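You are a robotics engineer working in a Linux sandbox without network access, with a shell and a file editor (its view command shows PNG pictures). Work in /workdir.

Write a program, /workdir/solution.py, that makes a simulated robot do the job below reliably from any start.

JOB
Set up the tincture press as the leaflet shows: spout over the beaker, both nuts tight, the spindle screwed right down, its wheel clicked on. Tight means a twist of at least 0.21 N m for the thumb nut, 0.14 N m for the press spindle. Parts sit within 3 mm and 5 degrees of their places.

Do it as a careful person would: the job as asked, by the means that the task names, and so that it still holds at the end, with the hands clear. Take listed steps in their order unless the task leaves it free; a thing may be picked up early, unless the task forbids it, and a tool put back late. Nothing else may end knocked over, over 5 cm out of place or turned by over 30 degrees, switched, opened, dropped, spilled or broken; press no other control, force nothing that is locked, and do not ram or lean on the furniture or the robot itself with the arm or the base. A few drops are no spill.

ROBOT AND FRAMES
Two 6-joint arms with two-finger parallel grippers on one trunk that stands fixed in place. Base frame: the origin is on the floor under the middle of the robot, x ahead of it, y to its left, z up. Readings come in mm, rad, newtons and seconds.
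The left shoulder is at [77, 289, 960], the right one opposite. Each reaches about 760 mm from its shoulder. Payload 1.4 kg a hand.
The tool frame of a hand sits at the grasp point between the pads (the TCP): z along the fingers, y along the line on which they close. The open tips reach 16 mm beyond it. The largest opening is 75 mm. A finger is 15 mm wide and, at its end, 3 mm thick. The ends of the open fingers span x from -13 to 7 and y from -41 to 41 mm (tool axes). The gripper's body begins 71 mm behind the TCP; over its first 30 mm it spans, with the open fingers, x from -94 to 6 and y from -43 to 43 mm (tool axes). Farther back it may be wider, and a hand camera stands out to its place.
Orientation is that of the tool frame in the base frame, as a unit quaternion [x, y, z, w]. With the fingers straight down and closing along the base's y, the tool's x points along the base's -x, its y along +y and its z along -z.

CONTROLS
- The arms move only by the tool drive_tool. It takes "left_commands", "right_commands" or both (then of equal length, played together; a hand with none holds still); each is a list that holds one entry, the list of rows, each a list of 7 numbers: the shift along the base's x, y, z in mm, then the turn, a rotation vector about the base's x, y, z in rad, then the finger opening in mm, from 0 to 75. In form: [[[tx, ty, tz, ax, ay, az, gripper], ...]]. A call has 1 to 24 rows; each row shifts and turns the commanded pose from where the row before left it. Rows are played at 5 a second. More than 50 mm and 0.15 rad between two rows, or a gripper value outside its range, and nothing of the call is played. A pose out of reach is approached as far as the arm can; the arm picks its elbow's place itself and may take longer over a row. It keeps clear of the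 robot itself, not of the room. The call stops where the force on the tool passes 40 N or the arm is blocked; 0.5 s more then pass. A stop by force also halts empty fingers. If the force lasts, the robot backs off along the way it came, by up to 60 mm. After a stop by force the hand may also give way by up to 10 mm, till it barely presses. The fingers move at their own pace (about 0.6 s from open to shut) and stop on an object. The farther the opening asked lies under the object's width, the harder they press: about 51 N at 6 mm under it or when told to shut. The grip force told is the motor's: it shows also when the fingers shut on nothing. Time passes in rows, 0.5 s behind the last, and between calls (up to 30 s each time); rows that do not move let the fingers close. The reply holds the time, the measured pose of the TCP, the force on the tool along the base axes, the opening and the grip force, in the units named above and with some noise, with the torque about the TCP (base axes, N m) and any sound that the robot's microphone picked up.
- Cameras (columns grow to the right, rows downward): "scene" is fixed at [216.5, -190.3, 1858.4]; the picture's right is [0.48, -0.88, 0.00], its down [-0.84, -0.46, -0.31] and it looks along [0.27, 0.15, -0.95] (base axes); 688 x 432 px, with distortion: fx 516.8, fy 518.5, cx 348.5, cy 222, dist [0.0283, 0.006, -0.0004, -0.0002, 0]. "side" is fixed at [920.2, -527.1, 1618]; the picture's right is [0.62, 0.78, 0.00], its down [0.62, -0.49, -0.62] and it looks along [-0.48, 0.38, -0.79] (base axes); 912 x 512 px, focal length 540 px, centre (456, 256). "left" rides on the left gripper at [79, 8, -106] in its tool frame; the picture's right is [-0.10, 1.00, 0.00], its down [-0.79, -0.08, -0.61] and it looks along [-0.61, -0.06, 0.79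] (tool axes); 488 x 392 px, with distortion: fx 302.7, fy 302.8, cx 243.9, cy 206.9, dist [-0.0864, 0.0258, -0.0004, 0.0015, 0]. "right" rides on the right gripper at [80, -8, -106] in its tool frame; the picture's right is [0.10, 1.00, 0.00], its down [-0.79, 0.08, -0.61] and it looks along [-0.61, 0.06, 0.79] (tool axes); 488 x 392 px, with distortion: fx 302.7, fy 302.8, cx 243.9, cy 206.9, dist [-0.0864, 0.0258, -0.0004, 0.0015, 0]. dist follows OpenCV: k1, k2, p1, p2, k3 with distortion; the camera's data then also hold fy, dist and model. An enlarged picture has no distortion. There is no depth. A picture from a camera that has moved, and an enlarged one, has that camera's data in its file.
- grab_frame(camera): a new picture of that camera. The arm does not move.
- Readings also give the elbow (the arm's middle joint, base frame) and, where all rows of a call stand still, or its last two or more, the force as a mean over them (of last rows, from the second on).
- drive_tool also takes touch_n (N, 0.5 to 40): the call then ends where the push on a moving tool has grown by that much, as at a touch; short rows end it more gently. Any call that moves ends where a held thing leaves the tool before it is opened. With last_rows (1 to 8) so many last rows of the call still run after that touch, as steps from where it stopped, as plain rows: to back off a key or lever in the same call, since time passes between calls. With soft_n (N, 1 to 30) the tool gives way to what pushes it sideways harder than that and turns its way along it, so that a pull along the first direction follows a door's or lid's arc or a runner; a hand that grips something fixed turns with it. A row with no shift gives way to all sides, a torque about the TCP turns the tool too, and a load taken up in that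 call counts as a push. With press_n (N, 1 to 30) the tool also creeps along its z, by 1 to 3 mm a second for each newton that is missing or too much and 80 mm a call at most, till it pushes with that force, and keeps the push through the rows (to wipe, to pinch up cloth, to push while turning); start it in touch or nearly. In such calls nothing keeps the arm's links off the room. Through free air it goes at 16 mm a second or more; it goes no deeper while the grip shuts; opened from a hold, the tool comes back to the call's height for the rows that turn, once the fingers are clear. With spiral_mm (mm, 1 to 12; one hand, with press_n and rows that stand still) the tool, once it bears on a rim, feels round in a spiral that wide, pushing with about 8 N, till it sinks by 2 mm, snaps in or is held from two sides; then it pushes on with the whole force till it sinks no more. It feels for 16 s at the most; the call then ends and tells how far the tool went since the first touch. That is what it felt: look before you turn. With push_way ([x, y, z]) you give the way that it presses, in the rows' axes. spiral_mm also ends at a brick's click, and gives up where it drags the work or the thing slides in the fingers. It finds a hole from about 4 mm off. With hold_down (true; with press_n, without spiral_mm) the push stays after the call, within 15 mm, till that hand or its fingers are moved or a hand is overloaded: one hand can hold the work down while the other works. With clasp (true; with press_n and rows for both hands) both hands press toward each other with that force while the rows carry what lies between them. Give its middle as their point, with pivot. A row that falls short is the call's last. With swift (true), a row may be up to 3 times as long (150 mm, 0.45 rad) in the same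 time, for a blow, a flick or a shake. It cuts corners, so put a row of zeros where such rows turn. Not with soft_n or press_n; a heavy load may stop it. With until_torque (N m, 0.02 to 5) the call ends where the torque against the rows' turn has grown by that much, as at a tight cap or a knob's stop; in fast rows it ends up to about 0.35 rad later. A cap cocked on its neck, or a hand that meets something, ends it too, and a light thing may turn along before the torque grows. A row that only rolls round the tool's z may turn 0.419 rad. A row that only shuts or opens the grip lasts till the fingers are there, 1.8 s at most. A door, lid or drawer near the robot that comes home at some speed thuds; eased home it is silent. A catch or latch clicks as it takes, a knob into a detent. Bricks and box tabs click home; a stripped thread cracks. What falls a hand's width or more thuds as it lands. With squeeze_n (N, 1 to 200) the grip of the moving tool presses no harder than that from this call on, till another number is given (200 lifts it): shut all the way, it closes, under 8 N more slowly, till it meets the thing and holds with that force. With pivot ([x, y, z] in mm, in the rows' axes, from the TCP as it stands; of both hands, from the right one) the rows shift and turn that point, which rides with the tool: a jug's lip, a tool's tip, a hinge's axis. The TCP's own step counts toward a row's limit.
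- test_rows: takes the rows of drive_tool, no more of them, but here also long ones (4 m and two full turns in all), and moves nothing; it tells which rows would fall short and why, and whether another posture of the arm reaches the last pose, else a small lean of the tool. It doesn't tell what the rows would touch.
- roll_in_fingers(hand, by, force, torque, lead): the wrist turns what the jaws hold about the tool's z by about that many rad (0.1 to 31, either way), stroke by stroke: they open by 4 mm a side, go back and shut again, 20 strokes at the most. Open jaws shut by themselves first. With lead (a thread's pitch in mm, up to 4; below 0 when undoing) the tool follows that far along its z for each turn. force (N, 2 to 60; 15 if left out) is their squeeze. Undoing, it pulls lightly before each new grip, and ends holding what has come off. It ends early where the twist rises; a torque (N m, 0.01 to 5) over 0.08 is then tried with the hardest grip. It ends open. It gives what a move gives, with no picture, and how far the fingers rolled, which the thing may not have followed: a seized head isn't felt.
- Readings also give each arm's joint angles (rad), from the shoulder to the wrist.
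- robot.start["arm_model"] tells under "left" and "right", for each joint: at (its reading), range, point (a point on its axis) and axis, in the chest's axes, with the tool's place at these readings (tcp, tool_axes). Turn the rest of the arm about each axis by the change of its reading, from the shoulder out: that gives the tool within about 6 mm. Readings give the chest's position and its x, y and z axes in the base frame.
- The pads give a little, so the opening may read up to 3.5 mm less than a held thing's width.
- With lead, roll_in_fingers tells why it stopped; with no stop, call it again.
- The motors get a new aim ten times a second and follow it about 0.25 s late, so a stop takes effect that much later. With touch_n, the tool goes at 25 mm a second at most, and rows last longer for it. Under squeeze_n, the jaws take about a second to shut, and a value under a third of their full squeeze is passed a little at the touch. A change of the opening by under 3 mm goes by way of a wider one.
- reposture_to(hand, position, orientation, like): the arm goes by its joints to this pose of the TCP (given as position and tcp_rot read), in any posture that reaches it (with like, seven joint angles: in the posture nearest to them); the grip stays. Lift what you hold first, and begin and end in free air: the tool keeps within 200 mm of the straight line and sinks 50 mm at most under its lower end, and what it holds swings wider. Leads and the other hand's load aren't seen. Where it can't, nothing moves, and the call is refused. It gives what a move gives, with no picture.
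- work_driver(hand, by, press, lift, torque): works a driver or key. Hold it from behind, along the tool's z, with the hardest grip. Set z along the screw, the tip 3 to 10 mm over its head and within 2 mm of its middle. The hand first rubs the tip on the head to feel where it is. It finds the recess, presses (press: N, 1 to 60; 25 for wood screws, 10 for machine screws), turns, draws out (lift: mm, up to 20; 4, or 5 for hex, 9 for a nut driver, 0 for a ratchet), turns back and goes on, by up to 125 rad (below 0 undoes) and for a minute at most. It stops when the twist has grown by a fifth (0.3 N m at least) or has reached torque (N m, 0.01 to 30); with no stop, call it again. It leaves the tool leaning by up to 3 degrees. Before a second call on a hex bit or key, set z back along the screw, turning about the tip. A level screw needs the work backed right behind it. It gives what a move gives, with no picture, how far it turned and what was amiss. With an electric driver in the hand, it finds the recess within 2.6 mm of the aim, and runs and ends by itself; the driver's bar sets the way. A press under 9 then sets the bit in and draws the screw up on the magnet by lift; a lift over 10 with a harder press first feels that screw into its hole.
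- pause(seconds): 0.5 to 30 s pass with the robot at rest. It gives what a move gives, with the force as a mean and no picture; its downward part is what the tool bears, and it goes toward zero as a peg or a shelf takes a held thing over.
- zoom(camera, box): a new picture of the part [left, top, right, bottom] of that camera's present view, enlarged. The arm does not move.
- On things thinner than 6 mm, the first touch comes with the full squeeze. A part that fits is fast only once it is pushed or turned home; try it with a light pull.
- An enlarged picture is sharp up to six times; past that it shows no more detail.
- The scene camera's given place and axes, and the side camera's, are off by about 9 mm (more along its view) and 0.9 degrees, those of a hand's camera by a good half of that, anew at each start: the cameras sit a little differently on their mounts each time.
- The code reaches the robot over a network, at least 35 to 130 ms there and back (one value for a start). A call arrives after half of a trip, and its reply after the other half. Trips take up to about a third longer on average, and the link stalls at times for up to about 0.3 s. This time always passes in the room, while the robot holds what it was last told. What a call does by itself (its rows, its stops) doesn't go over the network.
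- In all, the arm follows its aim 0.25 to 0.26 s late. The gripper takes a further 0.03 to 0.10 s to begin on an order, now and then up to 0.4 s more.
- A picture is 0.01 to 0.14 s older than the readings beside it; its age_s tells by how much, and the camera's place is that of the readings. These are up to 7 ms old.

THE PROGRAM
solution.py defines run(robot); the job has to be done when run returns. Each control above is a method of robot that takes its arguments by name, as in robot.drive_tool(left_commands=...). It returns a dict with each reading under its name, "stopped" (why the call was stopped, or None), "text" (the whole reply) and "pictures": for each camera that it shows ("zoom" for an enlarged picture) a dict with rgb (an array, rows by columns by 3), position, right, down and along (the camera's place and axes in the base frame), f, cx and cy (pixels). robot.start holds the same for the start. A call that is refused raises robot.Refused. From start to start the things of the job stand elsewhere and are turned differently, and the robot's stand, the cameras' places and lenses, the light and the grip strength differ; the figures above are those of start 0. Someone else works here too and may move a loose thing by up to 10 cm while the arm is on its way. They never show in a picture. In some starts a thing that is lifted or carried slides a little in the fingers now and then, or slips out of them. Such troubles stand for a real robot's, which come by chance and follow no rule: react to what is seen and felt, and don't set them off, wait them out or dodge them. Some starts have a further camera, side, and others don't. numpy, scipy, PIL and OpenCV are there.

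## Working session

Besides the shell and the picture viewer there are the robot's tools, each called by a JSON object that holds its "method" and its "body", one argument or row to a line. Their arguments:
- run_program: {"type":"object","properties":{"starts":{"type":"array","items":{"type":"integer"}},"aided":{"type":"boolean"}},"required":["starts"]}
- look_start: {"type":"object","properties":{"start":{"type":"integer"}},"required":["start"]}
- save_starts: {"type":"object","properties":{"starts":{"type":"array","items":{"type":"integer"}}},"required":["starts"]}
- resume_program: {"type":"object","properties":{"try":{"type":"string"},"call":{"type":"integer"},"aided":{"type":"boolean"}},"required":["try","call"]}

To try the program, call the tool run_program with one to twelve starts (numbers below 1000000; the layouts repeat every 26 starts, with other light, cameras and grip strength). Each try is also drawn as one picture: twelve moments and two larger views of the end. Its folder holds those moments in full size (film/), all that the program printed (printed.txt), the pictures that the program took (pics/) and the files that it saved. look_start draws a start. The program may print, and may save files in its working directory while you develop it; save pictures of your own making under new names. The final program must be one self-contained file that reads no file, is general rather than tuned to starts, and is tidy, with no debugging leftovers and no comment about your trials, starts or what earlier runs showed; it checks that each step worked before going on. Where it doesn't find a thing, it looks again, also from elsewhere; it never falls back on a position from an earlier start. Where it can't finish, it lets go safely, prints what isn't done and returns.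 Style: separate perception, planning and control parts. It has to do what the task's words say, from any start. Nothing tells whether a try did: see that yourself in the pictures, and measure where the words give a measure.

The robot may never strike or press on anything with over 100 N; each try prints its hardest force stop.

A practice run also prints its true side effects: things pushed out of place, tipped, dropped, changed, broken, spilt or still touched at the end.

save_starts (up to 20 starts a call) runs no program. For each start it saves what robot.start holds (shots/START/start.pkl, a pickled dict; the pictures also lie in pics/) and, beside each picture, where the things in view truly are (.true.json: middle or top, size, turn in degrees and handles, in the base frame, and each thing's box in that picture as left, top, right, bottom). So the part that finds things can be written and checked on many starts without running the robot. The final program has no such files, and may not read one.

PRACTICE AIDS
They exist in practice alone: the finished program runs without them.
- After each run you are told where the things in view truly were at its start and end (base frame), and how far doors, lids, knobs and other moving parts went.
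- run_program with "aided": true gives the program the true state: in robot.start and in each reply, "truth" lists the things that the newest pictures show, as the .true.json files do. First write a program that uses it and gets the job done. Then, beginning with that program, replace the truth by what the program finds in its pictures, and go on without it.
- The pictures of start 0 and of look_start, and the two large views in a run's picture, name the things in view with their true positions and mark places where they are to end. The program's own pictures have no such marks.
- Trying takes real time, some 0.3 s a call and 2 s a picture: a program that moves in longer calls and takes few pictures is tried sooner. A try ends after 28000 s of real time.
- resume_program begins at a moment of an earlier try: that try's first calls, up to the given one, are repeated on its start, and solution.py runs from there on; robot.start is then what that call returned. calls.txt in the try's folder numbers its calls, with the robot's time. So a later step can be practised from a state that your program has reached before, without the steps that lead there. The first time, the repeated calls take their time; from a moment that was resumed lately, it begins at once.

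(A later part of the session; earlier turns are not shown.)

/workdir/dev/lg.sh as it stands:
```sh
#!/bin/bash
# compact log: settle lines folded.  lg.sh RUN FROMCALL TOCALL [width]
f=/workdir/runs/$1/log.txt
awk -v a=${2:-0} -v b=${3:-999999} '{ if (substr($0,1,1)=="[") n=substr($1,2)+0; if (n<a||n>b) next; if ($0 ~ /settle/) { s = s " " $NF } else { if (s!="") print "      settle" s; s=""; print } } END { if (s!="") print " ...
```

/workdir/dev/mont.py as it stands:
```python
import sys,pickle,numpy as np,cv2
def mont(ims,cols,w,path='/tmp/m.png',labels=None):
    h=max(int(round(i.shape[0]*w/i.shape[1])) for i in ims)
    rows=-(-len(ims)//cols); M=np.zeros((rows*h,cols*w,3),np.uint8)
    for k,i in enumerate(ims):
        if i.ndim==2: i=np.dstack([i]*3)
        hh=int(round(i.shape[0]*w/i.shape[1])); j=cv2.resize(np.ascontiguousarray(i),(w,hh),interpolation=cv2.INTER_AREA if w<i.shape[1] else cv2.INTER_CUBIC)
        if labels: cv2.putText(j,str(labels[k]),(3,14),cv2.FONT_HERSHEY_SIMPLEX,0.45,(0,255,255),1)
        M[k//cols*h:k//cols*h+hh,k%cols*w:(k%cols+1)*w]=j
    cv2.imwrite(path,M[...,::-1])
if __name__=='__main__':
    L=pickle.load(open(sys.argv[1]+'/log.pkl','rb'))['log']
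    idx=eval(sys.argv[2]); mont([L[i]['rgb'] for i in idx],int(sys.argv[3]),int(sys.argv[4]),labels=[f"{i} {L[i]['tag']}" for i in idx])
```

```bash
cd /workdir; cat src/60_arm.py
```

```text
# ======================================================================================
# Control: the arms and the cameras
# ======================================================================================

FRICTION_LAG = np.array([4.5, 13, 8, 6.5, 6.5, 5.5]) / 1000
STICK_SLIP = np.array([2, 2.5, 3.5, 3.5, 2.5, 2]) / 1000
STIFFNESS = np.array([200.0, 200.0, 200.0, 10.0, 10.0, 10.0])
WEIGHTS = {'beaker': 0.65, 'strainer': 0.2, 'pan': 0.9, 'basket': 2.0, 'pouch': 0.5, 'ram': 0.4, 'sleeve': 0.65,
           'bar': 2.0, 'nut': 0.4, 'spindle': 1.4, 'wheel': 0.6}
ROWS_A_CALL = 24
MISHAPS = 'out of reach', 'leant on something'


class Rig:
    """The robot with its two arms; every reply's readings are passed on to them."""

    def __init__(self, robot):
        self.robot = robot
        self.arms = {side: Arm(self, side, robot.start) for side in ('left', 'right')}

    def call(self, name, **arguments):
        try:
            reply = getattr(self.robot, name)(**arguments)
        except self.robot.Refused as refusal:
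            raise Setback(f'{name} was refused: {refusal}') from None
        D.call(name, arguments, reply) #DBG
        for arm in self.arms.values():
            if f'{arm.side}_position' in reply:
                arm.note(reply)
        return reply

    def lens(self, camera, pose):
        """A camera's whole view from a pose, good for its geometry only."""
        data = self.robot.start['pictures'][camera]
        return Picture(data['rgb'], data['f'], (data['cx'], data['cy']), pose)

    def zoom(self, camera, pixel, magnification):
        """An enlarged picture round a pixel of the camera's whole view."""
        size = np.array(self.robot.start['pictures'][camera]['rgb'].shape[1::-1])
        half = size / 2 / np.clip(magnification, 1, 6)
        middle = np.clip(pixel, half, size - half)
        box = [int(round(v)) for v in (*(middle - half), *(middle + half))]
        return self.call('zoom', camera=camera, box=box)['pictures']['zoom']


class Arm:
    """Moves one arm to true poses, making up for its calibrated errors and for the friction in its joints.

    load is the part that the hand holds, posed in tool axes, and grip the way in which it is held;
    tried is the grip that is to blame if something goes wrong now.
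    """

    def __init__(self, rig, side, start):
        self.rig, self.side = rig, side
        self.nominal = ArmModel(side, 0 * USUAL_ERROR)
        self.model = ArmModel(side, USUAL_ERROR)
        self.read, self.slack, self.sounds = None, np.zeros(6), []
        self.note(start)
        self.forget_aim()
        self.opening = 75.0
        self.load = self.grip = self.tried = None
        self.model.mount = inverse(self.nominal.tool(self.read)) @ given_camera_pose(start['pictures'][side])

    def note(self, reply):
        read = np.array(reply[f'{self.side}_joint angles'], float)[[0, 1, 3, 4, 5, 6]]
        slope = self.nominal.jacobian(read)[3:]
        read += slope.T @ np.linalg.solve(slope @ slope.T + 150 ** 2 * np.eye(3),
                                          reply[f'{self.side}_position'] - place(self.nominal.tool(read)))
        if self.read is not None:
            self.slack = np.clip(self.slack + (read - self.read) / np.maximum(self.model.error[PLAY], 1e-3), -1, 1)
        self.read = read
        self.torques = self.model.load(read + self.model.error[OFFSET])
        self.width = reply[f'{self.side}_gripper_width']
        self.force = np.array(reply[f'{self.side}_contact_force'])
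        self.moment = np.array(reply[f'{self.side}_moment'])

    @property
    def q(self):
        return self.read + self.model.bias(self.torques, self.slack)

    @property
    def tool(self):
        return self.model.tool(self.q)

    @property
    def held(self):
        """The load, posed in the base frame."""
        return Thing(self.load.kind, self.tool @ self.load.pose)

    def steps(self, waypoints, pace):
        """True joint angles for each row: pace mm a row at most, easing in and out."""
        corners = np.vstack([self.q, waypoints])
        marks = np.r_[0, np.cumsum(sweep(corners[1:], corners[:-1]))]
        rows = []
        for a, b, start, stop in zip(corners, corners[1:], marks, marks[1:]):
            fine = self.model.tool(a + (b - a) * np.linspace(0, 1, 5)[:, None])
            change = as_vector(inverse(fine[:-1]) @ fine[1:])
            size = 4 * max(norm(change[:, 3:], axis=1).max(), 325 * norm(change[:, :3], axis=1).max(), 1e-3)
            done = 0.0
            while done < 1:
                here = start + done * (stop - start)
                left = marks[-1] - here
                done = min(1.0, done + min(pace, 12 + here, 4 + 0.55 * left) / size)
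                rows.append(a + (b - a) * done)
        return np.array(rows)

    def follow(self, waypoints, pace=40.0):
        self.run(self.steps(waypoints, pace))

    def run(self, postures, **options):
        """Goes through true joint angles, a row for each, leading each moving joint by what friction holds it back."""
        way, mark, aims = np.zeros(6), self.q, []
        for q in postures:
            moving = abs(q - mark) > 0.002
            way, mark = np.where(moving, np.sign(q - mark), way), np.where(moving, q, mark)
            read = q - self.model.bias(self.model.load(q), np.where(way != 0, way, self.slack))
            aims.append(np.where(way != 0, read + FRICTION_LAG * way, self.read))
        return self.command(aims, **options)

    def retrace(self, postures):
        """Goes back a little along the postures that it was going through."""
        here = sweep(postures, self.q).argmin()
        with suppress(Blocked):
            self.follow(postures[max(here - 3, 0):here + 1][::-1], 15.0)

    def forget_aim(self):
        self.aim, self.aim_known = self.read.copy(), False

    def reset_aim(self):
        """Makes the motors aim at where the arm is: a stop, a press or a new posture upsets both arms' aims."""
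        for arm in self.rig.arms.values():
            arm.forget_aim()
        aim, tool = self.aim, self.nominal.tool(self.aim)
        with suppress(Setback):
            reply = self.rig.call('reposture_to', hand=self.side, position=place(tool).tolist(),
                                  orientation=Rotation.from_matrix(tool[:3, :3]).as_quat().tolist(),
                                  like=np.insert(aim, 2, 0.0).tolist())
            self.aim, self.aim_known = aim, not reply['stopped']
        D.p('reset aim', self.aim_known, (self.read - self.aim) * 1e3) #DBG

    def droop(self, q):
        """How far the weight of the load bends the joints."""
        if self.load is None:
            return np.zeros(6)
        heights = place(self.nominal.tool(q + 1e-3 * np.eye(7, 6)), self.load.middle)[:, 2]
        return WEIGHTS[self.load.kind] * (heights[6] - heights[:6]) / STIFFNESS

    def command(self, aims, **options):
        """Sends the motors' aims. Returns False if a torque that was asked for ended the motion early."""
        if not np.isfinite(aims).all():
            raise Setback(f'the {self.side} arm does not reach')
        aims = np.clip([aim - self.droop(aim) for aim in aims], JOINT_RANGE[0] + 0.004, JOINT_RANGE[1] - 0.004)
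        tools = self.nominal.tool(np.array([self.aim, *aims]))
        turns = Rotation.from_matrix(tools[1:, :3, :3] @ np.swapaxes(tools[:-1, :3, :3], 1, 2)).as_rotvec()
        rows = np.c_[np.diff(tools[:, :3, 3], axis=0), turns, np.full(len(turns), self.opening)]
        sizes = np.maximum(norm(rows[:, :3], axis=1) / 49.9, norm(turns, axis=1) / 0.1499)
        parts = np.ceil(sizes / (3 if options.get('swift') else 1) + 1e-9).astype(int)
        rows[:, :6] /= parts[:, None]
        rows = np.repeat(rows, parts, axis=0)
        for part in np.array_split(rows, np.ceil(len(rows) / ROWS_A_CALL)):
            reply = self.drive(part.tolist(), **options)
            trouble = reply['stopped'] or next((words for words in MISHAPS if words in reply['text']), None)
            if trouble:
                D.p('TROUBLE', D.brief(reply)) #DBG
                self.reset_aim()
                if 'until_torque' in options and ('torque' in trouble or 'left the tool' in trouble):
                    return False
                raise Blocked(f'the {self.side} arm was stopped: {trouble}')
        self.aim = aims[-1]
        D.track(self) #DBG
        return True

    def drive(self, rows, **options):
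        reply = self.rig.call('drive_tool', **{f'{self.side}_commands': [rows]}, **options)
        self.sounds += [line for line in reply['text'].splitlines() if line.startswith('heard')]
        if self.load and 'left the tool' in (reply['stopped'] or ''):
            kind, self.load = self.load.kind, None
            self.reset_aim()
            raise Setback(f'the {kind} has slipped out of the fingers')
        return reply

    def heard(self, word):
        return any(word in sound for sound in self.sounds)

    def reaches(self, goal):
        return self.model.room(self.model.joints(goal[None]))[0] > 0.02

    def line(self, goal):
        """Joint angles along the straight way to a tool pose."""
        change = as_vector(inverse(self.tool) @ goal)
        tools = between(self.tool, goal, 1 + int(max(norm(change[3:]) / 12, norm(change[:3]) / 0.1)))
        if self.model.room(self.model.joints(tools)).min() < -0.1:
            raise Setback(f'the {self.side} arm does not reach')
        return self.model.nearest_joints(tools)

    def move(self, goal, pace=15.0):
        self.follow(self.line(goal), pace)

    def back_off(self):
        """Draws the hand back from what lies between its fingers."""
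        for back in (35 * UP, -40 * self.tool[:3, 2], 22 * UP):
            if self.reaches(shift(*back) @ self.tool):
                return self.move(shift(*back) @ self.tool)

    def wiggle(self, goal, middle, radius, twist):
        """Circles sideways round a pose and twists about the vertical through middle, to help a part in."""
        beat = np.arange(1, ROWS_A_CALL + 1)
        size, angle = abs(np.sin(np.pi * beat / ROWS_A_CALL)) ** 0.7, beat * 2 * np.pi / 7
        twists = shift(*middle) @ spin('z', twist * size * np.sin(beat * 2 * np.pi / 5)) @ shift(*-middle)
        self.run(self.model.joints(shift(radius * size * np.cos(angle), radius * size * np.sin(angle)) @ twists @ goal))

    def press(self, force, **options):
        """Pushes straight down with a force, then eases off."""
        self.drive([[0.0] * 6 + [self.opening]] * 12, press_n=force, push_way=[0, 0, -1], **options)
        D.p('pressed', self.force, D.brief(D.last)) #DBG
        self.reset_aim()

    def error(self, goal, point, q=None):
        """Turn and shift (base axes) from the tool to a pose, taken at a point that rides with the tool."""
        tool = self.model.tool(self.q if q is None else q)
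        turn = Rotation.from_matrix(goal[:3, :3] @ np.swapaxes(tool[..., :3, :3], -1, -2)).as_rotvec()
        return np.concatenate([turn, place(goal, point) - place(tool, point)], -1)

    def fine_step(self, goal, point, weights):
        """Joint steps toward a pose. A joint that moves at all stops a little at random, so few are moved."""
        error = self.error(goal, point) * weights
        slope = (error - self.error(goal, point, self.q + 1e-4 * np.eye(6)) * weights).T / 1e-4
        scatter = (slope ** 2).sum(0)
        best = np.inf, None
        for chosen in map(np.array, itertools.product((False, True), repeat=6)):
            step = np.zeros(6)
            columns = slope[:, chosen]
            step[chosen] = np.linalg.solve(columns.T @ columns + np.diag(0.004 * scatter[chosen]), columns.T @ error)
            cost = ((error - slope @ step) ** 2).sum() + (scatter * chosen * STICK_SLIP ** 2).sum()
            best = min(best, (cost, tuple(step)))
        return np.array(best[1])

    def settle(self, goal, point, weights, within, tries=6):
        """Nudges the tool till its weighted error is small, asking less each time; sticking joints are pushed more."""
        extra = np.zeros(6)
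        for count in range(tries):
            D.p('   settle', self.error(goal, point) * [1e3, 1e3, 1e3, 1, 1, 1], norm(self.error(goal, point) * weights)) #DBG
            step = self.fine_step(goal, point, weights)
            if norm(self.error(goal, point) * weights) < within * (1 + count / 3) or not step.any():
                break
            way, before = np.sign(step), self.read
            extra *= extra * way >= 0
            step += self.model.error[PLAY] * (way - self.slack) * abs(way)
            aim = before + step + FRICTION_LAG * way * np.minimum(0.7 + abs(step) / 0.02, 1) + extra * abs(way)
            self.command(np.linspace(before, aim, 3)[1:])
            extra += 0.0035 * way * ((self.read - before) * way < 0.3 * abs(step))

    def shoulder_step(self, q, point, drop):
        """The step of the shoulder joint alone that lowers a point of the tool by drop."""
        step = np.array([0, 1.0, 0, 0, 0, 0])
        slope = (place(self.model.tool(q), point) - place(self.model.tool(q + 1e-3 * step), point))[2] / 1e-3
        return step * drop / slope

    def sink(self, point, drop):
        """Lowers the tool by the shoulder alone: with the other joints at rest, it strays least."""
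        step = self.shoulder_step(self.q, point, drop)
        first = self.read + FRICTION_LAG * np.sign(step) / 2
        self.command(np.linspace(first, self.read + step + FRICTION_LAG * np.sign(step), 5))

    def relax(self):
        """Takes the push off whatever the hand touches."""
        with suppress(Blocked):
            self.command([self.read])

    def set_fingers(self, opening, **options):
        self.opening = float(np.clip(opening, 0, 75))
        if self.drive([[0.0] * 6 + [self.opening]], **options)['stopped']:
            self.reset_aim()

    def picture(self, point, radius):
        """A picture of the hand's camera that holds a ball round the point."""
        mount = self.model.mount
        whole = self.rig.lens(self.side, self.tool @ mount)
        data = self.rig.zoom(self.side, whole.pixels(point), whole.size[1] / 2 / (radius * whole.scale(point)))
        return Picture(data['rgb'], data['f'], (data['cx'], data['cy']), self.tool @ mount, mount, self.width)
```

```bash
cd /workdir; cat src/70_room.py
```

```text
# ======================================================================================
# Control: getting about and looking round
# ======================================================================================

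PARKED = np.array([-2.2, -0.2, 1.65, 1.4, np.pi / 2, 0.0])
AHEAD = np.array([0.0, -0.2, 1.65, 1.4, np.pi / 2, 0.0])
WHOLE_TABLE = np.array([(x, y, TABLE) for x in (-100, 1050) for y in (-800, 900)])
SEARCH_LOW, SEARCH_HIGH = (-560, -240), (560, 400)
BASE_VIEWS = 7
MM = np.array([1e3, 1e3, 1e3, 1, 1, 1]) #DBG


class Room:
    """What is known of the things on the table, and the means to keep that up to date.

    press holds the base and the parts that are in their places; placed is a part that has been let go on
    the press but is not yet known to be right.
    """

    def __init__(self, robot):
        self.rig = Rig(robot)
        self.arms = self.rig.arms
        self.cameras = {name: given_camera_pose(robot.start['pictures'][name])
                        for name in ('scene', 'side') if name in robot.start['pictures']}
        self.aligned = set()
        self.things, self.press, self.placed = [], [], None
        self.sightings, self.stands, self.false_finds = [], [], []
        self.vain_searches = 0

    @property
    def models(self):
        return {side: arm.model for side, arm in self.arms.items()}

    @property
    def base(self):
        return self.press[0]

    @property
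    def loose(self):
        return [thing for thing in self.things if thing.kind in RESTS and thing not in (*self.press, self.placed)]

    def missing(self):
        """The kinds of the parts whose places are not known."""
        return list((Counter(step.kind for step in STEPS) - Counter(thing.kind for thing in self.things)).elements())

    def others(self, *left_out):
        return [thing for thing in self.things if thing not in left_out]

    def obstacles(self, *left_out):
        return self.others(*left_out) + [TRUNK]

    # ---- getting about

    def travel(self, arm, goal, opening=None, margin=22.0):
        """Takes the arm, with what it holds, round all things to the joint angles goal."""
        things = self.obstacles()
        arm.opening = arm.opening if opening is None else opening
        width = arm.width if arm.load else max(arm.opening, arm.width)
        if not np.isfinite(goal).all() or arm_clearance(arm.model, goal, things, arm.opening) < -3:
            raise Setback(f'the {arm.side} arm has no room where it is to go')
        path = plan_path(arm.model, arm.q, goal, lambda q: arm_clearance(arm.model, q, things, width, arm.load), margin)
        if not arm.aim_known:
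            arm.reset_aim()
        postures = np.vstack([arm.q, arm.steps(path, 32.0 if arm.load else 45.0)])
        try:
            arm.run(postures[1:])
        except Blocked:
            arm.model.barred.append(postures[min(sweep(postures, arm.q).argmin() + 1, len(postures) - 1)])
            arm.retrace(postures)
            raise
        if not arm.aim_known:
            arm.reset_aim()

    def come_down_to(self, arm, tool, opening=None):
        """Travels to a tool pose, arriving from as far above as the arm reaches."""
        rise = next((rise for rise in (26, 18, 10) if arm.reaches(shift(z=rise) @ tool)), 0)
        self.travel(arm, arm.model.joints(shift(z=rise) @ tool), opening)
        if rise:
            arm.move(tool, 10.0)

    def swing(self, arm, posture=PARKED):
        """Brings the arm to a resting posture; parked, it is out of the other's way and out of the cameras' views."""
        for last_try in (False, False, True):
            try:
                if abs(arm.q - posture).max() > 0.2:
                    self.travel(arm, posture, margin=35.0)
                return
            except Setback:
                if last_try:
                    raise
                arm.back_off()

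    def use(self, side):
        self.swing(self.arms['left' if side == 'right' else 'right'])
        return self.arms[side]

    # ---- looking round

    def look(self, camera, pose, area):
        """A view from above on the points of area, joined from enlarged pictures, with the robot left blank."""
        whole = self.rig.lens(camera, pose)
        pixels = whole.pixels(area)
        low, high = np.clip([pixels.min(0) - 10, pixels.max(0) + 10], 0, whole.size)
        counts = np.ceil((high - low + 1) / whole.size * 0.9 * TOP_VIEW_SCALE / whole.scale(area.mean(0))).astype(int)
        magnification = 0.93 * (whole.size * counts / (high - low + 1)).min()
        tiles = [self.rig.zoom(camera, low + (high - low) * (np.array(tile) + 0.5) / counts, magnification)
                 for tile in np.ndindex(*counts)]
        picture = top_view(tiles, pose, area)
        for hull in TRUNK_HULLS + [hull for arm in self.arms.values() for hull in arm.model.hulls(arm.q, arm.width)]:
            picture.blank_out(hull)
        return picture

    def fixed_views(self, area):
        """(camera, picture) for the fixed cameras, with the arms first aside and then ahead."""
        for posture, camera in itertools.product((PARKED, AHEAD), self.cameras):
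            for arm in self.arms.values():
                self.swing(arm, posture)
            yield camera, self.look(camera, self.cameras[camera], area)

    def views(self):
        """(picture, part of the table) for views of the workplace from ever other places, at last from the hands."""
        frame = workplace(self.things)
        corners = apply(frame, box_corners((*SEARCH_LOW, 0), (*SEARCH_HIGH, 70)))
        for camera, picture in self.fixed_views(corners):
            if camera not in self.aligned:
                self.move_camera(camera, picture, align_camera(picture, self.others(*self.loose)))
            yield picture, (frame, SEARCH_LOW, SEARCH_HIGH)
        for spot in grid(np.eye(4), SEARCH_LOW, SEARCH_HIGH, 300):
            with suppress(Setback):
                arm, low, high = self.look_at(place(frame, spot), self.obstacles()), spot[:2] - 180, spot[:2] + 180
                corners = apply(frame, box_corners((*low, 0), (*high, 0)))
                yield self.look(arm.side, arm.tool @ arm.model.mount, corners), (frame, low, high)

    def move_camera(self, camera, picture, move):
        D.p('camera', camera, as_vector(inverse(picture.pose) @ move @ picture.pose) * MM) #DBG
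        picture.move_camera(move)
        self.cameras[camera] = move @ self.cameras[camera]
        self.aligned.add(camera)

    def plausible(self, part):
        """Whether a find is within reach, and has not twice turned out to be nothing."""
        reach = min(norm((part.middle - place(model.root))[:2]) for model in self.models.values())
        return reach < 780 and sum(other.kind == part.kind and norm(other.middle - part.middle) < 15
                                   for other in self.false_finds) < 2

    def forget(self, part):
        self.things.remove(part)
        self.false_finds.append(part)

    def add_parts(self, picture, area):
        """Notes the missing parts that a picture shows; doubtful ones only if a hand's camera confirms them."""
        doubts = 0
        for score, part in find_parts(picture, self.missing, self.things, area):
            D.p('found', part.kind, score, part.middle, np.degrees(lean(part.pose)), self.plausible(part)) #DBG
            if self.plausible(part) and score > LIKELY and upright(part):
                self.things.append(part)
            elif self.plausible(part) and self.sightings and doubts < 4:
                doubts += 1
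                with suppress(Setback):
                    self.look_closer(part)
        D.p('missing', self.missing(), D.pic('top', picture.halved, self.things)) #DBG

    def look_at(self, point, things):
        """Brings a hand's camera over a point on the table; returns that arm."""
        view = plan_view(self.models, point, things)
        if view is None:
            raise Setback('no hand gets a view of the place')
        arm = self.use(view[0])
        self.travel(arm, view[1], 75, margin=40)
        return arm

    def look_closer(self, find):
        """Notes the part that is at the place of a doubtful find, or else that there is none."""
        picture = self.look_at(find.middle, self.obstacles() + [find]).picture(find.middle, find.shape.radius + 55)
        area = on_table(*find.middle[:2], 0), (-25, -25), (25, 25)
        score, part = next(find_parts(picture, lambda: [find.kind], self.things, area), (0, find))
        D.p('closer', score, part.middle, np.degrees(lean(part.pose)), D.true(part), D.pic('closer', picture, [part])) #DBG
        (self.things if score > DOUBTFUL else self.false_finds).append(part)

    def survey(self):
        """The first look: finds the base, the boards, the leaflet and such parts as are in sight."""
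        for camera, picture in self.fixed_views(WHOLE_TABLE):
            try:
                base, move = find_base(picture)
                self.move_camera(camera, picture, move)
                fixed = find_boards(picture, base)
            except Setback:
                self.aligned.clear()
                continue
            frame = workplace(fixed)
            self.things, self.press = [base, *fixed, find_leaflet(picture, frame)[1]], [base]
            return self.add_parts(picture, (frame, SEARCH_LOW, SEARCH_HIGH))
        raise Setback('the base and the boards are not in sight')

    def search(self, press_moved=False):
        """Checks that the known things are still there, and looks for the missing parts till all are found."""
        for count, (picture, area) in enumerate(self.views()):
            if count == 0:
                self.check_parts(picture)
                self.check_press(picture, press_moved)
            if self.missing():
                self.add_parts(picture, area)
            if not self.missing():
                self.vain_searches = 0
                return
        self.vain_searches += 1
        self.false_finds.clear()

    def check_parts(self, picture):
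        for part in self.loose:
            if picture.sees(part) and not self.perched(part):
                thing = locate(picture, part, self.others(part), 10)[1]
                score = conviction(picture, thing, neighbours(part, self.others(part)))
                score += likeness(picture, thing, self.things)
                D.p('check', part.kind, score, thing.middle - part.middle) #DBG
                if score < (0.3 if upright(part) else 0.17):
                    self.things.remove(part)

    def check_press(self, picture, press_moved):
        """If the press has moved, it is measured anew by both hands."""
        group = self.press + [self.placed] * bool(self.placed)
        move, score = refind(picture, self.press, 130, 0.8)
        change = as_vector(inverse(self.base.pose) @ move @ self.base.pose)
        D.p('check press', score, change * MM, D.pic('press', picture.halved, moved(group, move))) #DBG
        if score > 0.3 and (press_moved or norm(change[3:]) > 8 or abs(change[2]) > 0.05):
            self.shift_press(move)
            self.add_stand()
            for side in self.arms:
                self.sight_base_from_views(side, max(2, BASE_VIEWS - self.count_sightings(side)))

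    def perched(self, part):
        """Whether a part lies on the press and not on the table."""
        return part.middle[2] - place(rest(part, self.things), part.shape.middle)[2] > 9

    # ---- calibration

    def add_stand(self):
        self.stands.append((*place(self.base.pose)[:2], heading(self.base.pose)))

    def count_sightings(self, side):
        return sum(sighting[0] == side for sighting in self.sightings)

    def shift_press(self, move):
        for thing in self.press + [self.placed] * bool(self.placed):
            thing.pose = move @ thing.pose

    def calibrate_mount(self, arm):
        """Measures where the hand's camera sits, from pictures of the fingers; tells whether that worked."""
        pictures, openings = [], []
        for opening in (30, 75):
            arm.set_fingers(opening)
            picture = arm.picture(place(arm.tool), 45)
            picture.pose, picture.mount = arm.model.mount, None
            pictures.append(picture)
            openings.append(arm.width)
        mount, score = measure_mount(pictures, openings)
        D.p('mount', arm.side, score, as_vector(inverse(arm.model.mount) @ mount) * MM) #DBG
        if score > 0.45:
            arm.model.mount = mount
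        return score > 0.45

    def sight_base(self, arm):
        """Measures the base with the hand's camera and calibrates anew; tells whether the base was found."""
        reach = (70, 40, 25)[min(2, self.count_sightings(arm.side))]
        picture = arm.picture(place(self.base.pose @ SIGHT_POINT), 110 + reach)
        hiders = self.others(*self.press)
        found = moved(self.press, slide_search(picture, self.press, reach, hiders)[0])
        move, score = fit([picture], found, found[0].pose @ SIGHT_POINT, [0.1] * 3 + [20] * 3, hiders,
                          (8, 6, 6, 4, 4, 2.5, 1.5, 1.2))
        D.p('sight', arm.side, score, as_vector(inverse(self.base.pose) @ move @ found[0].pose) * MM, D.pic('sight', picture, moved(found, move), hiders)) #DBG
        if score < 0.3:
            return False
        seen = inverse(picture.pose) @ move @ found[0].pose
        self.sightings.append((arm.side, len(self.stands) - 1, arm.read, arm.torques, arm.slack, seen))
        models, stands = calibrate(self.models, self.sightings, self.stands)
        for side, model in models.items():
            self.arms[side].model = model
        self.shift_press(on_table(*stands[-1]) @ inverse(self.base.pose))
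        return True

    def sight_base_from_views(self, side, count):
        """Looks at the base from so many places, and from spare ones where that fails."""
        arm, seen = self.use(side), 0
        views = plan_base_views(arm.model, self.base.pose, self.obstacles(), count + 4)
        views, spares = views[:count], views[count:]
        while views:
            view = views.pop(int(sweep(np.array(views), arm.q).argmin()))
            with suppress(Setback):
                self.travel(arm, view, 75, margin=40)
                seen += self.sight_base(arm)
            if spares and seen + len(views) < count:
                views.append(spares.pop(0))

    def calibrate_arms(self):
        """Calibrates both arms on the base, and carries the correction of its place over to all that was seen."""
        self.add_stand()
        supposed = self.base.pose
        for side, arm in self.arms.items():
            for posture in (arm.q, AHEAD, PARKED):
                self.swing(arm, posture)
                if self.calibrate_mount(arm):
                    break
            self.sight_base_from_views(side, BASE_VIEWS)
            D.p('cal', side, np.round(arm.model.error * np.r_[[1e3] * 18, MM, MM, 1, 1, 1], 1).tolist(), place(self.base.pose), np.degrees(heading(self.base.pose))) #DBG
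        if len(self.sightings) < 4:
            raise Setback('the cameras on the hands do not find the base')
        move = self.base.pose @ inverse(supposed)
        for thing in self.others(self.base):
            thing.pose = move @ thing.pose
        for camera in self.aligned:
            self.cameras[camera] = move @ self.cameras[camera]
```

```bash
cd /workdir; cat src/80_skills.py
```

```text
# ======================================================================================
# Control: the skills
# ======================================================================================

SQUEEZE = {'beaker': 25, 'strainer': 18, 'pan': 45, 'basket': 25, 'pouch': 20, 'ram': 30, 'sleeve': 30, 'bar': 50,
           'nut': 45, 'spindle': 45, 'wheel': 60}
SHARP_EDGED = 'beaker', 'basket', 'ram', 'sleeve', 'bar'
RUNNING_SQUEEZE, FULL_SQUEEZE, WRIST_FRICTION = 12, 200, 0.09


def sits(step, off, held=False):
    """Whether a part with this turn and shift from its seat is in it; one that is still held is judged harder."""
    tilt, yaw = norm(off[:2]), 0.0 if SHAPES[step.kind].symmetric else abs(off[2])
    play = 6.0 if step.kind == 'pouch' else 4.5 if step.kind == 'strainer' and held else 3.2
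    play = 2.6 if step.kind in ('strainer', 'basket') and not held else play
    rise = 3.0 if step.torque else np.clip(0.4 * step.entry, 2.0 if held else 2.8, 5.0)
    slant = 0.16 if step.kind == 'pouch' else 0.07 if held else 0.085
    return tilt < slant and yaw < 0.055 and norm(off[3:5]) < play and off[5] < rise


class Skills(Room):
    """Taking, putting, screwing and dragging, each guided by the hand's camera."""

    # ---- taking

    def inspect(self, arm, part):
        """Measures a loose part from close by; one that is not there is forgotten."""
        picture = arm.picture(part.middle, part.shape.radius + 30)
        if self.perched(part):
            thing = locate_placed(picture, part, self.press)[1]
        else:
            thing = locate(picture, part, self.others(part), 24)[1]
        score = conviction(picture, thing, neighbours(part, self.others(part)))
        D.p('inspect', part.kind, score, 'shift', thing.middle - part.middle, 'at', thing.middle, 'lean', np.degrees(lean(thing.pose)), D.true(thing), D.pic(part.kind, picture, [thing], self.others(part))) #DBG
        if score < (0.33 if part.kind in SHARP_EDGED else 0.19):
            self.forget(part)
            raise Setback(f'the {part.kind} is not where it was')
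        part.pose = thing.pose

    def take(self, side, part, pick):
        arm, things, perched = self.use(side), self.obstacles(part), self.perched(part)
        arm.tried = pick.grip
        D.p('take', part.kind, side, 'cost', pick.cost, 'tilt', np.degrees(np.arctan2(pick.grip.tools[0, 2, 0], -pick.grip.tools[0, 2, 2])), 'open', pick.opening, 'back', pick.back) #DBG
        for _ in range(3):
            self.travel(arm, arm.model.joints(shift(*pick.back) @ part.pose @ pick.tool), pick.opening)
            self.inspect(arm, part)
            pick = best_pick(arm.model, part, pick.grip, things, arm.tool)
            if pick is None:
                raise Setback(f'the {part.kind} cannot be taken as planned')
            tool = part.pose @ pick.tool
            if norm(arm.error(shift(*pick.back) @ tool, (0, 0, 0)) * [100, 100, 100, 1, 1, 1]) < 25:
                break
        arm.opening = pick.opening
        arm.follow(arm.model.joints(np.array([shift(*pick.back * share) @ tool for share in (0.9, 0.6, 0.3, 0)])), 14.0)
        pose, score = locate_held(self.close_up(arm, part), part, arm.tool, self.press[1:])
        D.p('between', score, as_vector(inverse(part.pose) @ pose) * MM) #DBG
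        if score < 0.2:
            raise Setback(f'the {part.kind} is not between the fingers')
        part.pose = pose
        arm.settle(pose @ pick.tool, (0, 0, 10), np.array([20, 20, 20, 0.8, 0.8, 0.8]), 1.0)
        held = inverse(arm.tool) @ pose
        arm.set_fingers(0, squeeze_n=SQUEEZE[part.kind])
        D.p('width', arm.width, pick.grip.width) #DBG
        if abs(arm.width + 1 - pick.grip.width) > 5:
            arm.set_fingers(pick.opening)
            arm.back_off()
            if not perched:
                self.forget(part)
            raise Setback(f'the fingers missed the {part.kind}')
        self.things.remove(part)
        arm.load, arm.grip = Thing(part.kind, shift(y=-place(held @ pick.tool)[1]) @ held), pick.grip
        if perched and self.holds_fast(arm):
            self.placed = self.let_go(arm, arm.held.pose)
            raise Setback(f'the {part.kind} is stuck on the press')
        arm.move(shift(*pick.back * 0.7) @ arm.tool)
        self.check_load(arm, self.close_up(arm, arm.held), loose=pick.grip.cost > 6)
        return arm

    @staticmethod
    def close_up(arm, part):
        return arm.picture(part.middle, max(part.shape.radius + 12, 42))

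    def check_load(self, arm, picture, loose=False):
        """Measures how the held part lies in the fingers."""
        pose, score = locate_held(picture, arm.held, arm.tool, self.press[1:], loose)
        if score < 0.3 and not loose:
            return self.check_load(arm, picture, loose=True)
        D.p('load', score, as_vector(shift(z=-8) @ inverse(arm.tool) @ pose @ inverse(arm.load.pose) @ shift(z=8)) * MM, 'w', arm.width, D.pic('load', picture, [Thing(arm.load.kind, pose)], self.press[1:])) #DBG
        if arm.width < arm.grip.width - 8 or (score < 0.2 and arm.grip.width < 8):
            kind, arm.load = arm.load.kind, None
            raise Setback(f'the {kind} is no longer held')
        arm.load.pose = inverse(arm.tool) @ pose

    # ---- putting

    def let_go(self, arm, pose):
        """Opens the fingers as far as they have room; returns the part, which now has this pose."""
        part, arm.load = Thing(arm.load.kind, pose), None
        self.things.append(part)
        arm.relax()
        arm.set_fingers(arm.grip.width + RELEASE_SPARE)
        if arm.width < arm.opening - 4:
            D.p('HEMMED', arm.width, arm.opening) #DBG
            arm.set_fingers(arm.width - 1)
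        return part

    def set_down(self, arm, pose):
        """Puts the load on the table."""
        kind, hold = arm.load.kind, inverse(arm.load.pose)
        cost, pose = best_put(arm.model, kind, hold, arm.grip.width, pose, 18, self.obstacles(), False)
        if cost == np.inf:
            raise Setback(f'the {kind} cannot be put down as it is held')
        self.come_down_to(arm, shift(z=18) @ pose @ hold)
        self.check_load(arm, self.close_up(arm, arm.held))
        arm.move(shift(z=-3) @ pose @ inverse(arm.load.pose), 6.0)
        D.p('down', arm.held.middle, as_vector(inverse(pose) @ arm.held.pose) * MM) #DBG
        if norm(place(arm.held.pose) - place(pose)) > 10:
            arm.back_off()
            raise Setback(f'the {kind} does not get down to the table')
        self.let_go(arm, rest(arm.held, self.things, tipping=False))
        arm.back_off()

    def transfer(self, part, way):
        D.p('transfer', part.kind, 'to', place(way.end), 'lean', np.degrees(lean(way.end))) #DBG
        part.pose = way.start
        arm = self.take(way.side, part, way.pick)
        self.set_down(arm, way.end)
        arm.tried = None

    def clear_away(self, part, allowed):
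        """Moves a part to one of the allowed spots."""
        takers = cheapest_first((grip.cost + tilt_cost(grip.tools[0]), side, grip)
                                for side in self.arms for grip in grips(part.kind))
        things = self.obstacles(part)
        way = plan_regrasp(self.models, part, takers, things, allowed) or plan_righting(self.models, part, things)
        if not way:
            raise Setback(f'the {part.kind} cannot be moved out of the way')
        self.transfer(part, way)

    # ---- fitting

    def sight_press(self, arm, pictures, pose, hiders):
        """Where a pose on the press lies for this arm, going by its pictures (the last one a wide one)."""
        found = []
        for reach in (12, 5, 0, 25):
            move = slide_search(pictures[-1], self.press, reach, hiders, level=False)[0]
            more, score = fit(pictures, moved(self.press, move), pose, [0.008] * 3 + [2.5] * 3, hiders)
            found.append((score, more @ move))
            if score > 0.5:
                break
        score, move = best_of(found)
        D.p('press', score, len(found), 'drift', as_vector(inverse(pose) @ move @ pose) * MM, [D.pic('press', p, moved(self.press, move) + hiders) for p in pictures]) #DBG
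        if score < 0.28:
            raise Setback('the press is not as expected')
        return move @ pose

    def sight_seat(self, arm, pose, loose=False):
        """Measures the load and the press in the same pictures; returns the pose on the press as this arm has it."""
        close = arm.picture(arm.held.middle - 8 * UP, max(arm.load.shape.radius + 20, 45))
        self.check_load(arm, close, loose)
        return self.sight_press(arm, [close, arm.picture(arm.held.middle, 500)], pose, [arm.held])

    def sight_placed(self, arm, pose):
        """Measures the placed part; returns its turn and shift from a pose, and that pose as this arm has it."""
        part = self.placed
        close = arm.picture(part.middle, max(part.shape.radius + 20, 45))
        seat = self.sight_press(arm, [close, arm.picture(part.middle, 500)], pose, [part])
        drift = seat @ inverse(pose)
        score, thing = locate_placed(close, Thing(part.kind, drift @ part.pose), moved(self.press, drift))
        D.p('placed', score, as_vector(inverse(seat) @ thing.pose) * MM, D.true(thing), D.pic('placed', close, [thing], moved(self.press, drift))) #DBG
        if score < 0.25:
            self.things.remove(part)
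            self.placed = None
            raise Setback(f'the {part.kind} is not on the press')
        part.pose = inverse(drift) @ thing.pose
        return as_vector(inverse(seat) @ thing.pose), seat

    @staticmethod
    def offset(arm, seat):
        """Turn and shift of the load from its seat."""
        return as_vector(inverse(seat) @ arm.held.pose)

    def enter(self, arm, step, seat, aside):
        """Lines the load up just over where it engages, aside mm off along the view; lowers it if that worked."""
        foot, view = place(arm.load.pose), (arm.tool @ arm.model.mount)[:3, 2] * [1, 1, 0]
        goal = shift(*(step.entry * UP + aside * view / (norm(view) + 0.05))) @ seat @ inverse(arm.load.pose)
        q = arm.model.joints(goal)
        high = abs(place(goal, foot)[2] - SHOULDER_HEIGHT) < 110
        hover = arm.model.tool(q - arm.shoulder_step(q, foot, 4)) if high else shift(z=4) @ goal
        arm.move(hover, 6.0)
        arm.settle(hover, foot, np.array([25, 25, 80 if step.kind in ('bar', 'pan') else 5, 1, 1, 0.4]), 0.65)
        D.p('hover', self.offset(arm, seat) * MM) #DBG
        if norm(arm.error(hover, foot) * [40, 40, 15, 1, 1, 0.6]) > 4.5:
            return False
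        if high:
            arm.sink(foot, self.offset(arm, seat)[5] - step.entry + 6)
        else:
            arm.move(shift(z=-6) @ goal, 6.0)
        D.p('entered', self.offset(arm, seat) * MM) #DBG
        return True

    def lower(self, arm, seat, height, wiggles):
        """Brings the load down to a height over its seat, wiggling it where it catches; tells whether it got there."""
        for attempt in range(wiggles + 1):
            arm.move(shift(z=height or -3) @ seat @ inverse(arm.load.pose), 7.0)
            reached = self.offset(arm, seat)[5]
            D.p('lowered', self.offset(arm, seat) * MM, arm.force) #DBG
            if reached < height + 2.2:
                return True
            if attempt < wiggles:
                goal = shift(z=max(reached - 7, height - 4)) @ seat @ inverse(arm.load.pose)
                arm.wiggle(goal, place(seat), 2.0 + attempt, 0.015 * (not arm.load.shape.symmetric))
                D.p('wiggled', self.offset(arm, seat) * MM) #DBG
        return False

    def tries_to_enter(self, arm, step, pose):
        """Brings the load to the mouth of its seat again and again; each time gives the seat as this arm has it."""
        for attempt, aside in enumerate((0, 0, 0.9, -0.9, 1.8, -1.8)):
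            seat = self.sight_seat(arm, pose, loose=attempt > 0)
            if self.enter(arm, step, seat, aside):
                yield seat
            arm.move(shift(z=step.entry + HOVER - self.offset(arm, seat)[5]) @ arm.tool, 8.0)
        raise Setback(f'the {step.kind} does not go in')

    def insert(self, arm, step, pose):
        """Puts the load into its seat."""
        for attempt, seat in enumerate(self.tries_to_enter(arm, step, pose)):
            if step.kind in ('sleeve', 'bar') and self.offset(arm, seat)[5] > step.entry - 2.5:
                self.feel_in(arm, seat)
            if (self.offset(arm, seat)[5] < step.entry - 2
                    or attempt and self.lower(arm, seat, max(step.entry - 7, 0), 1)):
                self.lower(arm, seat, step.release, 3)
            seat = self.sight_seat(arm, pose, loose=True)
            D.p('inserted', self.offset(arm, seat) * MM) #DBG
            if sits(step, self.offset(arm, shift(z=step.release) @ seat), held=True):
                return self.centre(arm, step, pose, seat)

    def centre(self, arm, step, pose, seat):
        """Eases a load that has play in its seat to the middle of that, just off its floor."""
        twist = 0 if arm.load.shape.symmetric else 35
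        for attempt in range(3 * (step.kind not in ('sleeve', 'bar'))):
            if norm(self.offset(arm, seat) * [0, 0, twist, 1, 1, 0]) < 0.9 + 0.3 * attempt:
                return
            goal = shift(z=step.release + 1.2) @ seat @ inverse(arm.load.pose)
            arm.settle(goal, place(arm.load.pose), np.array([20, 20, 3 + twist, 1, 1, 0.6]), 0.55)
            seat = self.sight_seat(arm, pose)
            D.p('centred', self.offset(arm, seat) * MM) #DBG

    def feel_in(self, arm, seat):
        """Feels round for the mouth of the seat, if the load is near enough to find it."""
        if norm(self.offset(arm, seat)[3:5]) < 4:
            arm.press(6, spiral_mm=4)
            D.p('felt', self.offset(arm, seat) * MM, D.true(arm.held)) #DBG

    @staticmethod
    def holds_fast(arm):
        """Whether the load stays where it is under a light pull."""
        start, way = arm.tool, arm.line(shift(z=10) @ arm.tool)
        if place(arm.model.tool(way[-1]))[2] < place(start)[2] + 7:
            return False
        with suppress(Blocked):
            arm.follow(way, 6.0)
        rise = place(arm.tool)[2] - place(start)[2]
        D.p('pull', rise, arm.force) #DBG
        if rise < 5:
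            arm.move(start, 6.0)
        return rise < 5

    # ---- screwing

    @staticmethod
    def turn(arm, start, hold, angle, lead, torque):
        """Turns a part clockwise from a pose, sinking by lead for each rad; tells whether it stayed under a torque."""
        angles = np.linspace(0, angle, 1 + int(np.ceil(angle / 0.143)))[1:]
        tools = start @ shift(z=-lead * angles) @ spin('z', -angles) @ hold
        free = arm.run(arm.model.joints(tools), until_torque=torque)
        D.p('stroke', free, as_vector(inverse(tools[-1]) @ arm.tool) * MM, arm.force, 'Mz %.2f' % arm.moment[2], 'lag6 %.1f' % ((arm.aim - arm.read)[5] * 1e3), arm.width) #DBG
        return free

    def start_thread(self, arm, step, pose, stroke):
        """Sets the load on its thread and gives it a first turn; returns its height over its seat."""
        for seat in self.tries_to_enter(arm, step, pose):
            if norm(self.offset(arm, seat)[3:5]) > 1.2:
                self.feel_in(arm, seat)
            off = self.offset(arm, self.sight_seat(arm, pose, loose=True))
            D.p('on thread', off * MM) #DBG
            if sits(step, off - [0, 0, 0, 0, 0, step.entry - 2], held=True):
                hold = inverse(arm.load.pose)
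                with suppress(Blocked):
                    self.turn(arm, shift(z=off[5] - 3) @ seat, hold, stroke, step.pitch / (2 * np.pi), 0.25)
                if self.holds_fast(arm):
                    return off[5] - step.pitch * stroke / (2 * np.pi)
                arm.move(shift(z=8) @ arm.tool)
                self.travel(arm, arm.model.joints(shift(z=step.entry + HOVER) @ pose @ hold))

    @staticmethod
    def tighten(arm, axis, torque):
        """Turns on in small steps till the twist is well over a torque; returns the twist that was reached."""
        start, twists = arm.tool, [0.0]
        for angle in np.arange(1, 25) * 0.025:
            arm.run(arm.model.joints(np.array([turned_about(axis, -angle * UP) @ start] * 3)))
            twists.append(arm.moment[2] - WRIST_FRICTION)
            if min(twists[-2:]) > 1.4 * torque or twists[-1] > 2.3 * torque:
                break
        D.p('tighten', np.array(twists[1:]) * 100, 'turned %.0f' % (-as_vector(arm.tool @ inverse(start))[2] * 1e3), arm.force, 'lag6 %.1f' % ((arm.aim - arm.read)[5] * 1e3)) #DBG
        arm.relax()
        return np.mean(twists[-2:])

    def screw_down(self, arm, step, grip, pose, stroke):
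        """Runs the placed part down in strokes with a light grip till it is snug, then tightens it with a hard one."""
        part, hold, lead = self.placed, grip.tools[0], step.pitch / (2 * np.pi)
        off, seat = self.sight_placed(arm, pose)
        height, snug, twist = off[5], False, 0.0
        arm.move(shift(z=height) @ seat @ hold, 12.0)
        for _ in range(int(1.3 * step.entry / (lead * stroke)) + 8):
            guess = Thing(part.kind, shift(z=height) @ seat)
            picture = self.close_up(arm, guess)
            score, thing = locate_placed(picture, guess, self.press[1:], 5)
            off = as_vector(inverse(seat) @ thing.pose)
            D.p('  seen', score, off * MM, 'height', height, D.true(thing), D.pic('screw', picture, [thing], self.press[1:])) #DBG
            if score < 0.2:
                raise Setback(f'the {part.kind} is not on its thread')
            seat, height = seat @ shift(*off[3:5] / 3), (height + off[5]) / 2
            part.pose = shift(z=height) @ pose
            arm.settle(shift(z=height) @ seat @ hold, (0, 0, 10), np.array([15, 15, 2, 0.7, 0.7, 0.7]), 1.2, 2)
            arm.set_fingers(0, squeeze_n=FULL_SQUEEZE if snug else RUNNING_SQUEEZE)
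            if abs(arm.width + 1 - grip.width) > 5:
                raise Setback(f'the fingers missed the {part.kind}')
            if snug:
                twist = self.tighten(arm, place(seat), step.torque)
                snug = twist > step.torque / 2
            else:
                snug = not self.turn(arm, shift(z=height - 0.5) @ seat, hold, stroke, lead, 0.15)
            arm.set_fingers(grip.width + 16)
            if twist > 1.4 * step.torque:
                return
            turned = (0.5 - heading(inverse(seat) @ arm.tool @ inverse(hold))) % (2 * np.pi) - 0.5
            height -= lead * turned
            back = np.linspace(turned, 0, 1 + int(np.ceil(abs(turned) / 0.4)))
            arm.run(arm.model.joints(shift(z=height) @ seat @ spin('z', -np.r_[back, 0]) @ hold), swift=True)
        raise Setback(f'the {part.kind} does not get tight')

    def click_on(self, arm, step, pose):
        """Pushes the wheel onto the spindle till it is heard to snap in, or holds under a pull."""
        arm.sounds.clear()
        for seat in self.tries_to_enter(arm, step, pose):
            if self.offset(arm, seat)[5] > step.entry - 3.5:
                self.feel_in(arm, seat)
            else:
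                self.lower(arm, seat, 0, 0)
            for force in (10, 18):
                if self.offset(arm, seat)[5] < step.entry - 4 and not arm.heard('snap'):
                    arm.press(force)
            D.p('wheel', arm.sounds, self.offset(arm, seat) * MM, D.true(arm.held)) #DBG
            if arm.heard('snap') or (self.offset(arm, seat)[5] < 3 and self.holds_fast(arm)):
                return

    # ---- dragging

    def drag(self, pull):
        """Takes the base by a post and pulls it over the table."""
        arm = self.use(pull.side)
        D.p('drag', pull.side, pull.way, 'from', place(self.base.pose), np.degrees(heading(self.base.pose)), 'to', place(pull.end), np.degrees(heading(pull.end))) #DBG
        self.travel(arm, arm.model.joints(shift(*pull.back) @ pull.tool), POST_OPENING)
        tool = self.sight_press(arm, [arm.picture(place(pull.tool), 500)], pull.tool, [])
        arm.move(tool, 12.0)
        arm.set_fingers(0, squeeze_n=40)
        D.p('post width', arm.width) #DBG
        try:
            if abs(arm.width - 17) > 5:
                raise Setback('the fingers missed the post')
            goal, lead = shift(*pull.way) @ tool, 20 * pull.way / norm(pull.way) + 7 * UP
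            for _ in range(4):
                arm.move(shift(*lead) @ goal, 8.0)
                D.p('dragged', place(arm.tool) - place(goal), arm.force, lead) #DBG
                short = (place(goal) - place(arm.tool)) * [1, 1, 0]
                if short @ pull.way < 12 * norm(pull.way):
                    break
                lead += short * min(0.8, 30 / norm(short)) + np.clip(arm.force[2] + 6, -4, 8) * UP
        except Blocked:
            pass
        finally:
            arm.relax()
            self.shift_press(trail(self.base.pose, pull.post, (place(arm.tool) - place(tool)) * [1, 1, 0])[-1]
                             @ inverse(self.base.pose))
            arm.set_fingers(POST_OPENING)
            with suppress(Setback):
                arm.move(shift(*pull.back) @ arm.tool)
```

```bash
cd /workdir; dev/lg.sh 038_start109 945 972 260 | head -60
```

```text
[945 t1676] press 0.56 1 drift [2.2 -2.2 -0.5 0.1 0.1 1.1] ['#239', '#240']
[945 t1676] placed 0.69 [-4.8 -0.5 0. -0.1 0.5 0.1] #241
[945 t1676] DONE first nut tight want [432.2 -189.6 925.6]
[945 t1676] CHECKPOINT nut 945 cpu 555
[945 t1676] take nut right cost 4.40 tilt -30.00 open 47.60 back [0. 0. 45.]
[947 t1682] inspect nut 0.62 shift [0.1 1.7 -0.7] at [471.2 -359.8 755.4] lean 0.28 #242
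[949 t1684] between 0.68 [0. 4.9 0.8 -0. 0.5 0.3]
 settle 2.48 1.25
[951 t1686] width 28.70 29.60
[953 t1687] load 0.68 [0.9 -2.3 -0.6 -0.5 0.1 0.5] w 28.70 #243
[953 t1687] bring 10.91 1.83
[955 t1692] load 0.71 [-0.8 -29.8 0.4 -0.1 -0. 2.2] w 28.60 #244
[956 t1692] press 0.39 4 drift [13.7 0.9 3.6 0.1 -0.5 -1.2] ['#245', '#246']
 settle 2.91 3.86 1.20 0.38
[960 t1699] hover [-1.7 -3.6 -1.8 0.3 0.1 15.1]
[961 t1700] entered [-6.1 -5.2 -1.8 0.7 -0.8 16.9]
[962 t1700] load 0.64 [0.1 -1.7 -0.1 -0.1 0. 0.3] w 28.60 #247
[963 t1700] press 0.65 1 drift [7.9 5.5 7.7 2.8 -6.3 3.2] ['#248', '#249']
[963 t1700] on thread [-0.8 -11.4 -5.9 -1.7 4.9 12.2]
[965 t1703] load 0.66 [-1.7 0.4 0.9 0. 0. 0.] w 28.60 #250
[966 t1703] press 0.39 4 drift [-24.3 -10. 7.7 4.3 -13.1 5.6] ['#251', '#252']
[967 t1706] pull 3.50 [-6.7 -1.6 -3.6]
[972 t1716] Traceback (most recent call last):
 File "solution.py", line 3035, in run
 try: _run(robot)
 ~~~~^^^^^^^
 File "solution.py", line 2942, in run
 job.work()
 ~~~~~~~~^^
 File "solution.py", line 2763, in work
 self.persist(step, partial(self.do, step))
 ~~~~~~~~~~~~^^^^^^^^^^^^^^^^^^^^^^^^^^^^^^
 File "solution.py", line 3030, in persist
 return _persist(job,step,act)
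 File "solution.py", line 2773, in persist
 return action()
 File "solution.py", line 3028, in act
 try: return action()
 ~~~~~~^^
 File "solution.py", line 2914, in do
 arm, pose = self.put_on(step)
 ~~~~~~~~~~~^^^^^^
 File "solution.py", line 2887, in put_on
 height = self.start_thread(arm, step, pose, stroke)
 File "solution.py", line 2633, in start_thread
 for seat in self.tries_to_enter(arm, step, pose):
 ~~~~~~~~~~~~~~~~~~~^^^^^^^^^^^^^^^^^
 File "solution.py", line 2571, in tries_to_enter
 if self.enter(arm, step, seat, aside):
 ~~~~~~~~~~^^^^^^^^^^^^^^^^^^^^^^^^
 File "solution.py", line 2541, in enter
 arm.move(hover, 6.0)
 ~~~~~~~~^^^^^^^^^^^^
 File "solution.py", line 1953, in move
 self.follow(self.line(goal), pace)
 ~~~~~~~~~^^^^^^
 File "solution.py", line 1946, in line
 change = as_vector(inverse(self.tool) @ goal)
 File "solution.py", line 70, in as_vector
 return np.concatenate([Rotation.from_matrix(pose[..., :3, :3]).as_rotvec(), pose[..., :3, 3]], -1)
```

```bash
cd /workdir; python3 dev/ld.py 038_start109 "244,245,246,247,248,249,250,251,252" 3 1500; sed -n '953,973p' runs/038_start109/calls.txt | cut -c1-220; grep -n "SETBACK\|TROUBLE" runs/038_start109/log.txt | cut -c1-200
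```

```text
953 1687.5 s zoom
954 1692.5 s drive_tool
955 1692.6 s zoom
956 1692.9 s zoom
957 1695.7 s drive_tool
958 1696.7 s drive_tool
959 1697.7 s drive_tool
960 1698.7 s drive_tool
961 1700.2 s drive_tool
962 1700.3 s zoom
963 1701.0 s zoom
964 1702.7 s drive_tool
965 1702.8 s zoom
966 1703.4 s zoom
967 1706.3 s drive_tool
968 1707.2 s drive_tool
969 1708.0 s drive_tool
970 1709.0 s drive_tool
971 1712.9 s drive_tool
972 1716.5 s drive_tool
190:[248 t467 r954] SETBACK the basket has slipped out of the fingers
207:[266 t500 r1015] SETBACK the basket is not where it was
224:[283 t532 r1072] SETBACK the basket is not where it was
262:[382 t707 r1360] SETBACK the basket is not in sight
280:[399 t744 r1421] SETBACK the basket is not where it was
297:[415 t775 r1473] SETBACK the basket is not where it was
333:[513 t950 r1759] SETBACK the basket is not in sight
564:[773 t1362 r2375] SETBACK the bar has slipped out of the fingers
673:[921 t1652 r2985] TROUBLE stopped in row 3 (right hand): the torque grew by the amount asked; the commanded pose is now the measured one
```

View /tmp/m.png

```text
read_image /tmp/m.png failed: ret.returncode=1, ret.stderr=b'convert: the picture is 4500x3615 pixels; each side may be at most 4096\n'
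```

```bash
cd /workdir; python3 dev/ld.py 038_start109 "244,245,246,247,248,249,250,251,252" 3 500
```

```text
(no output)
```

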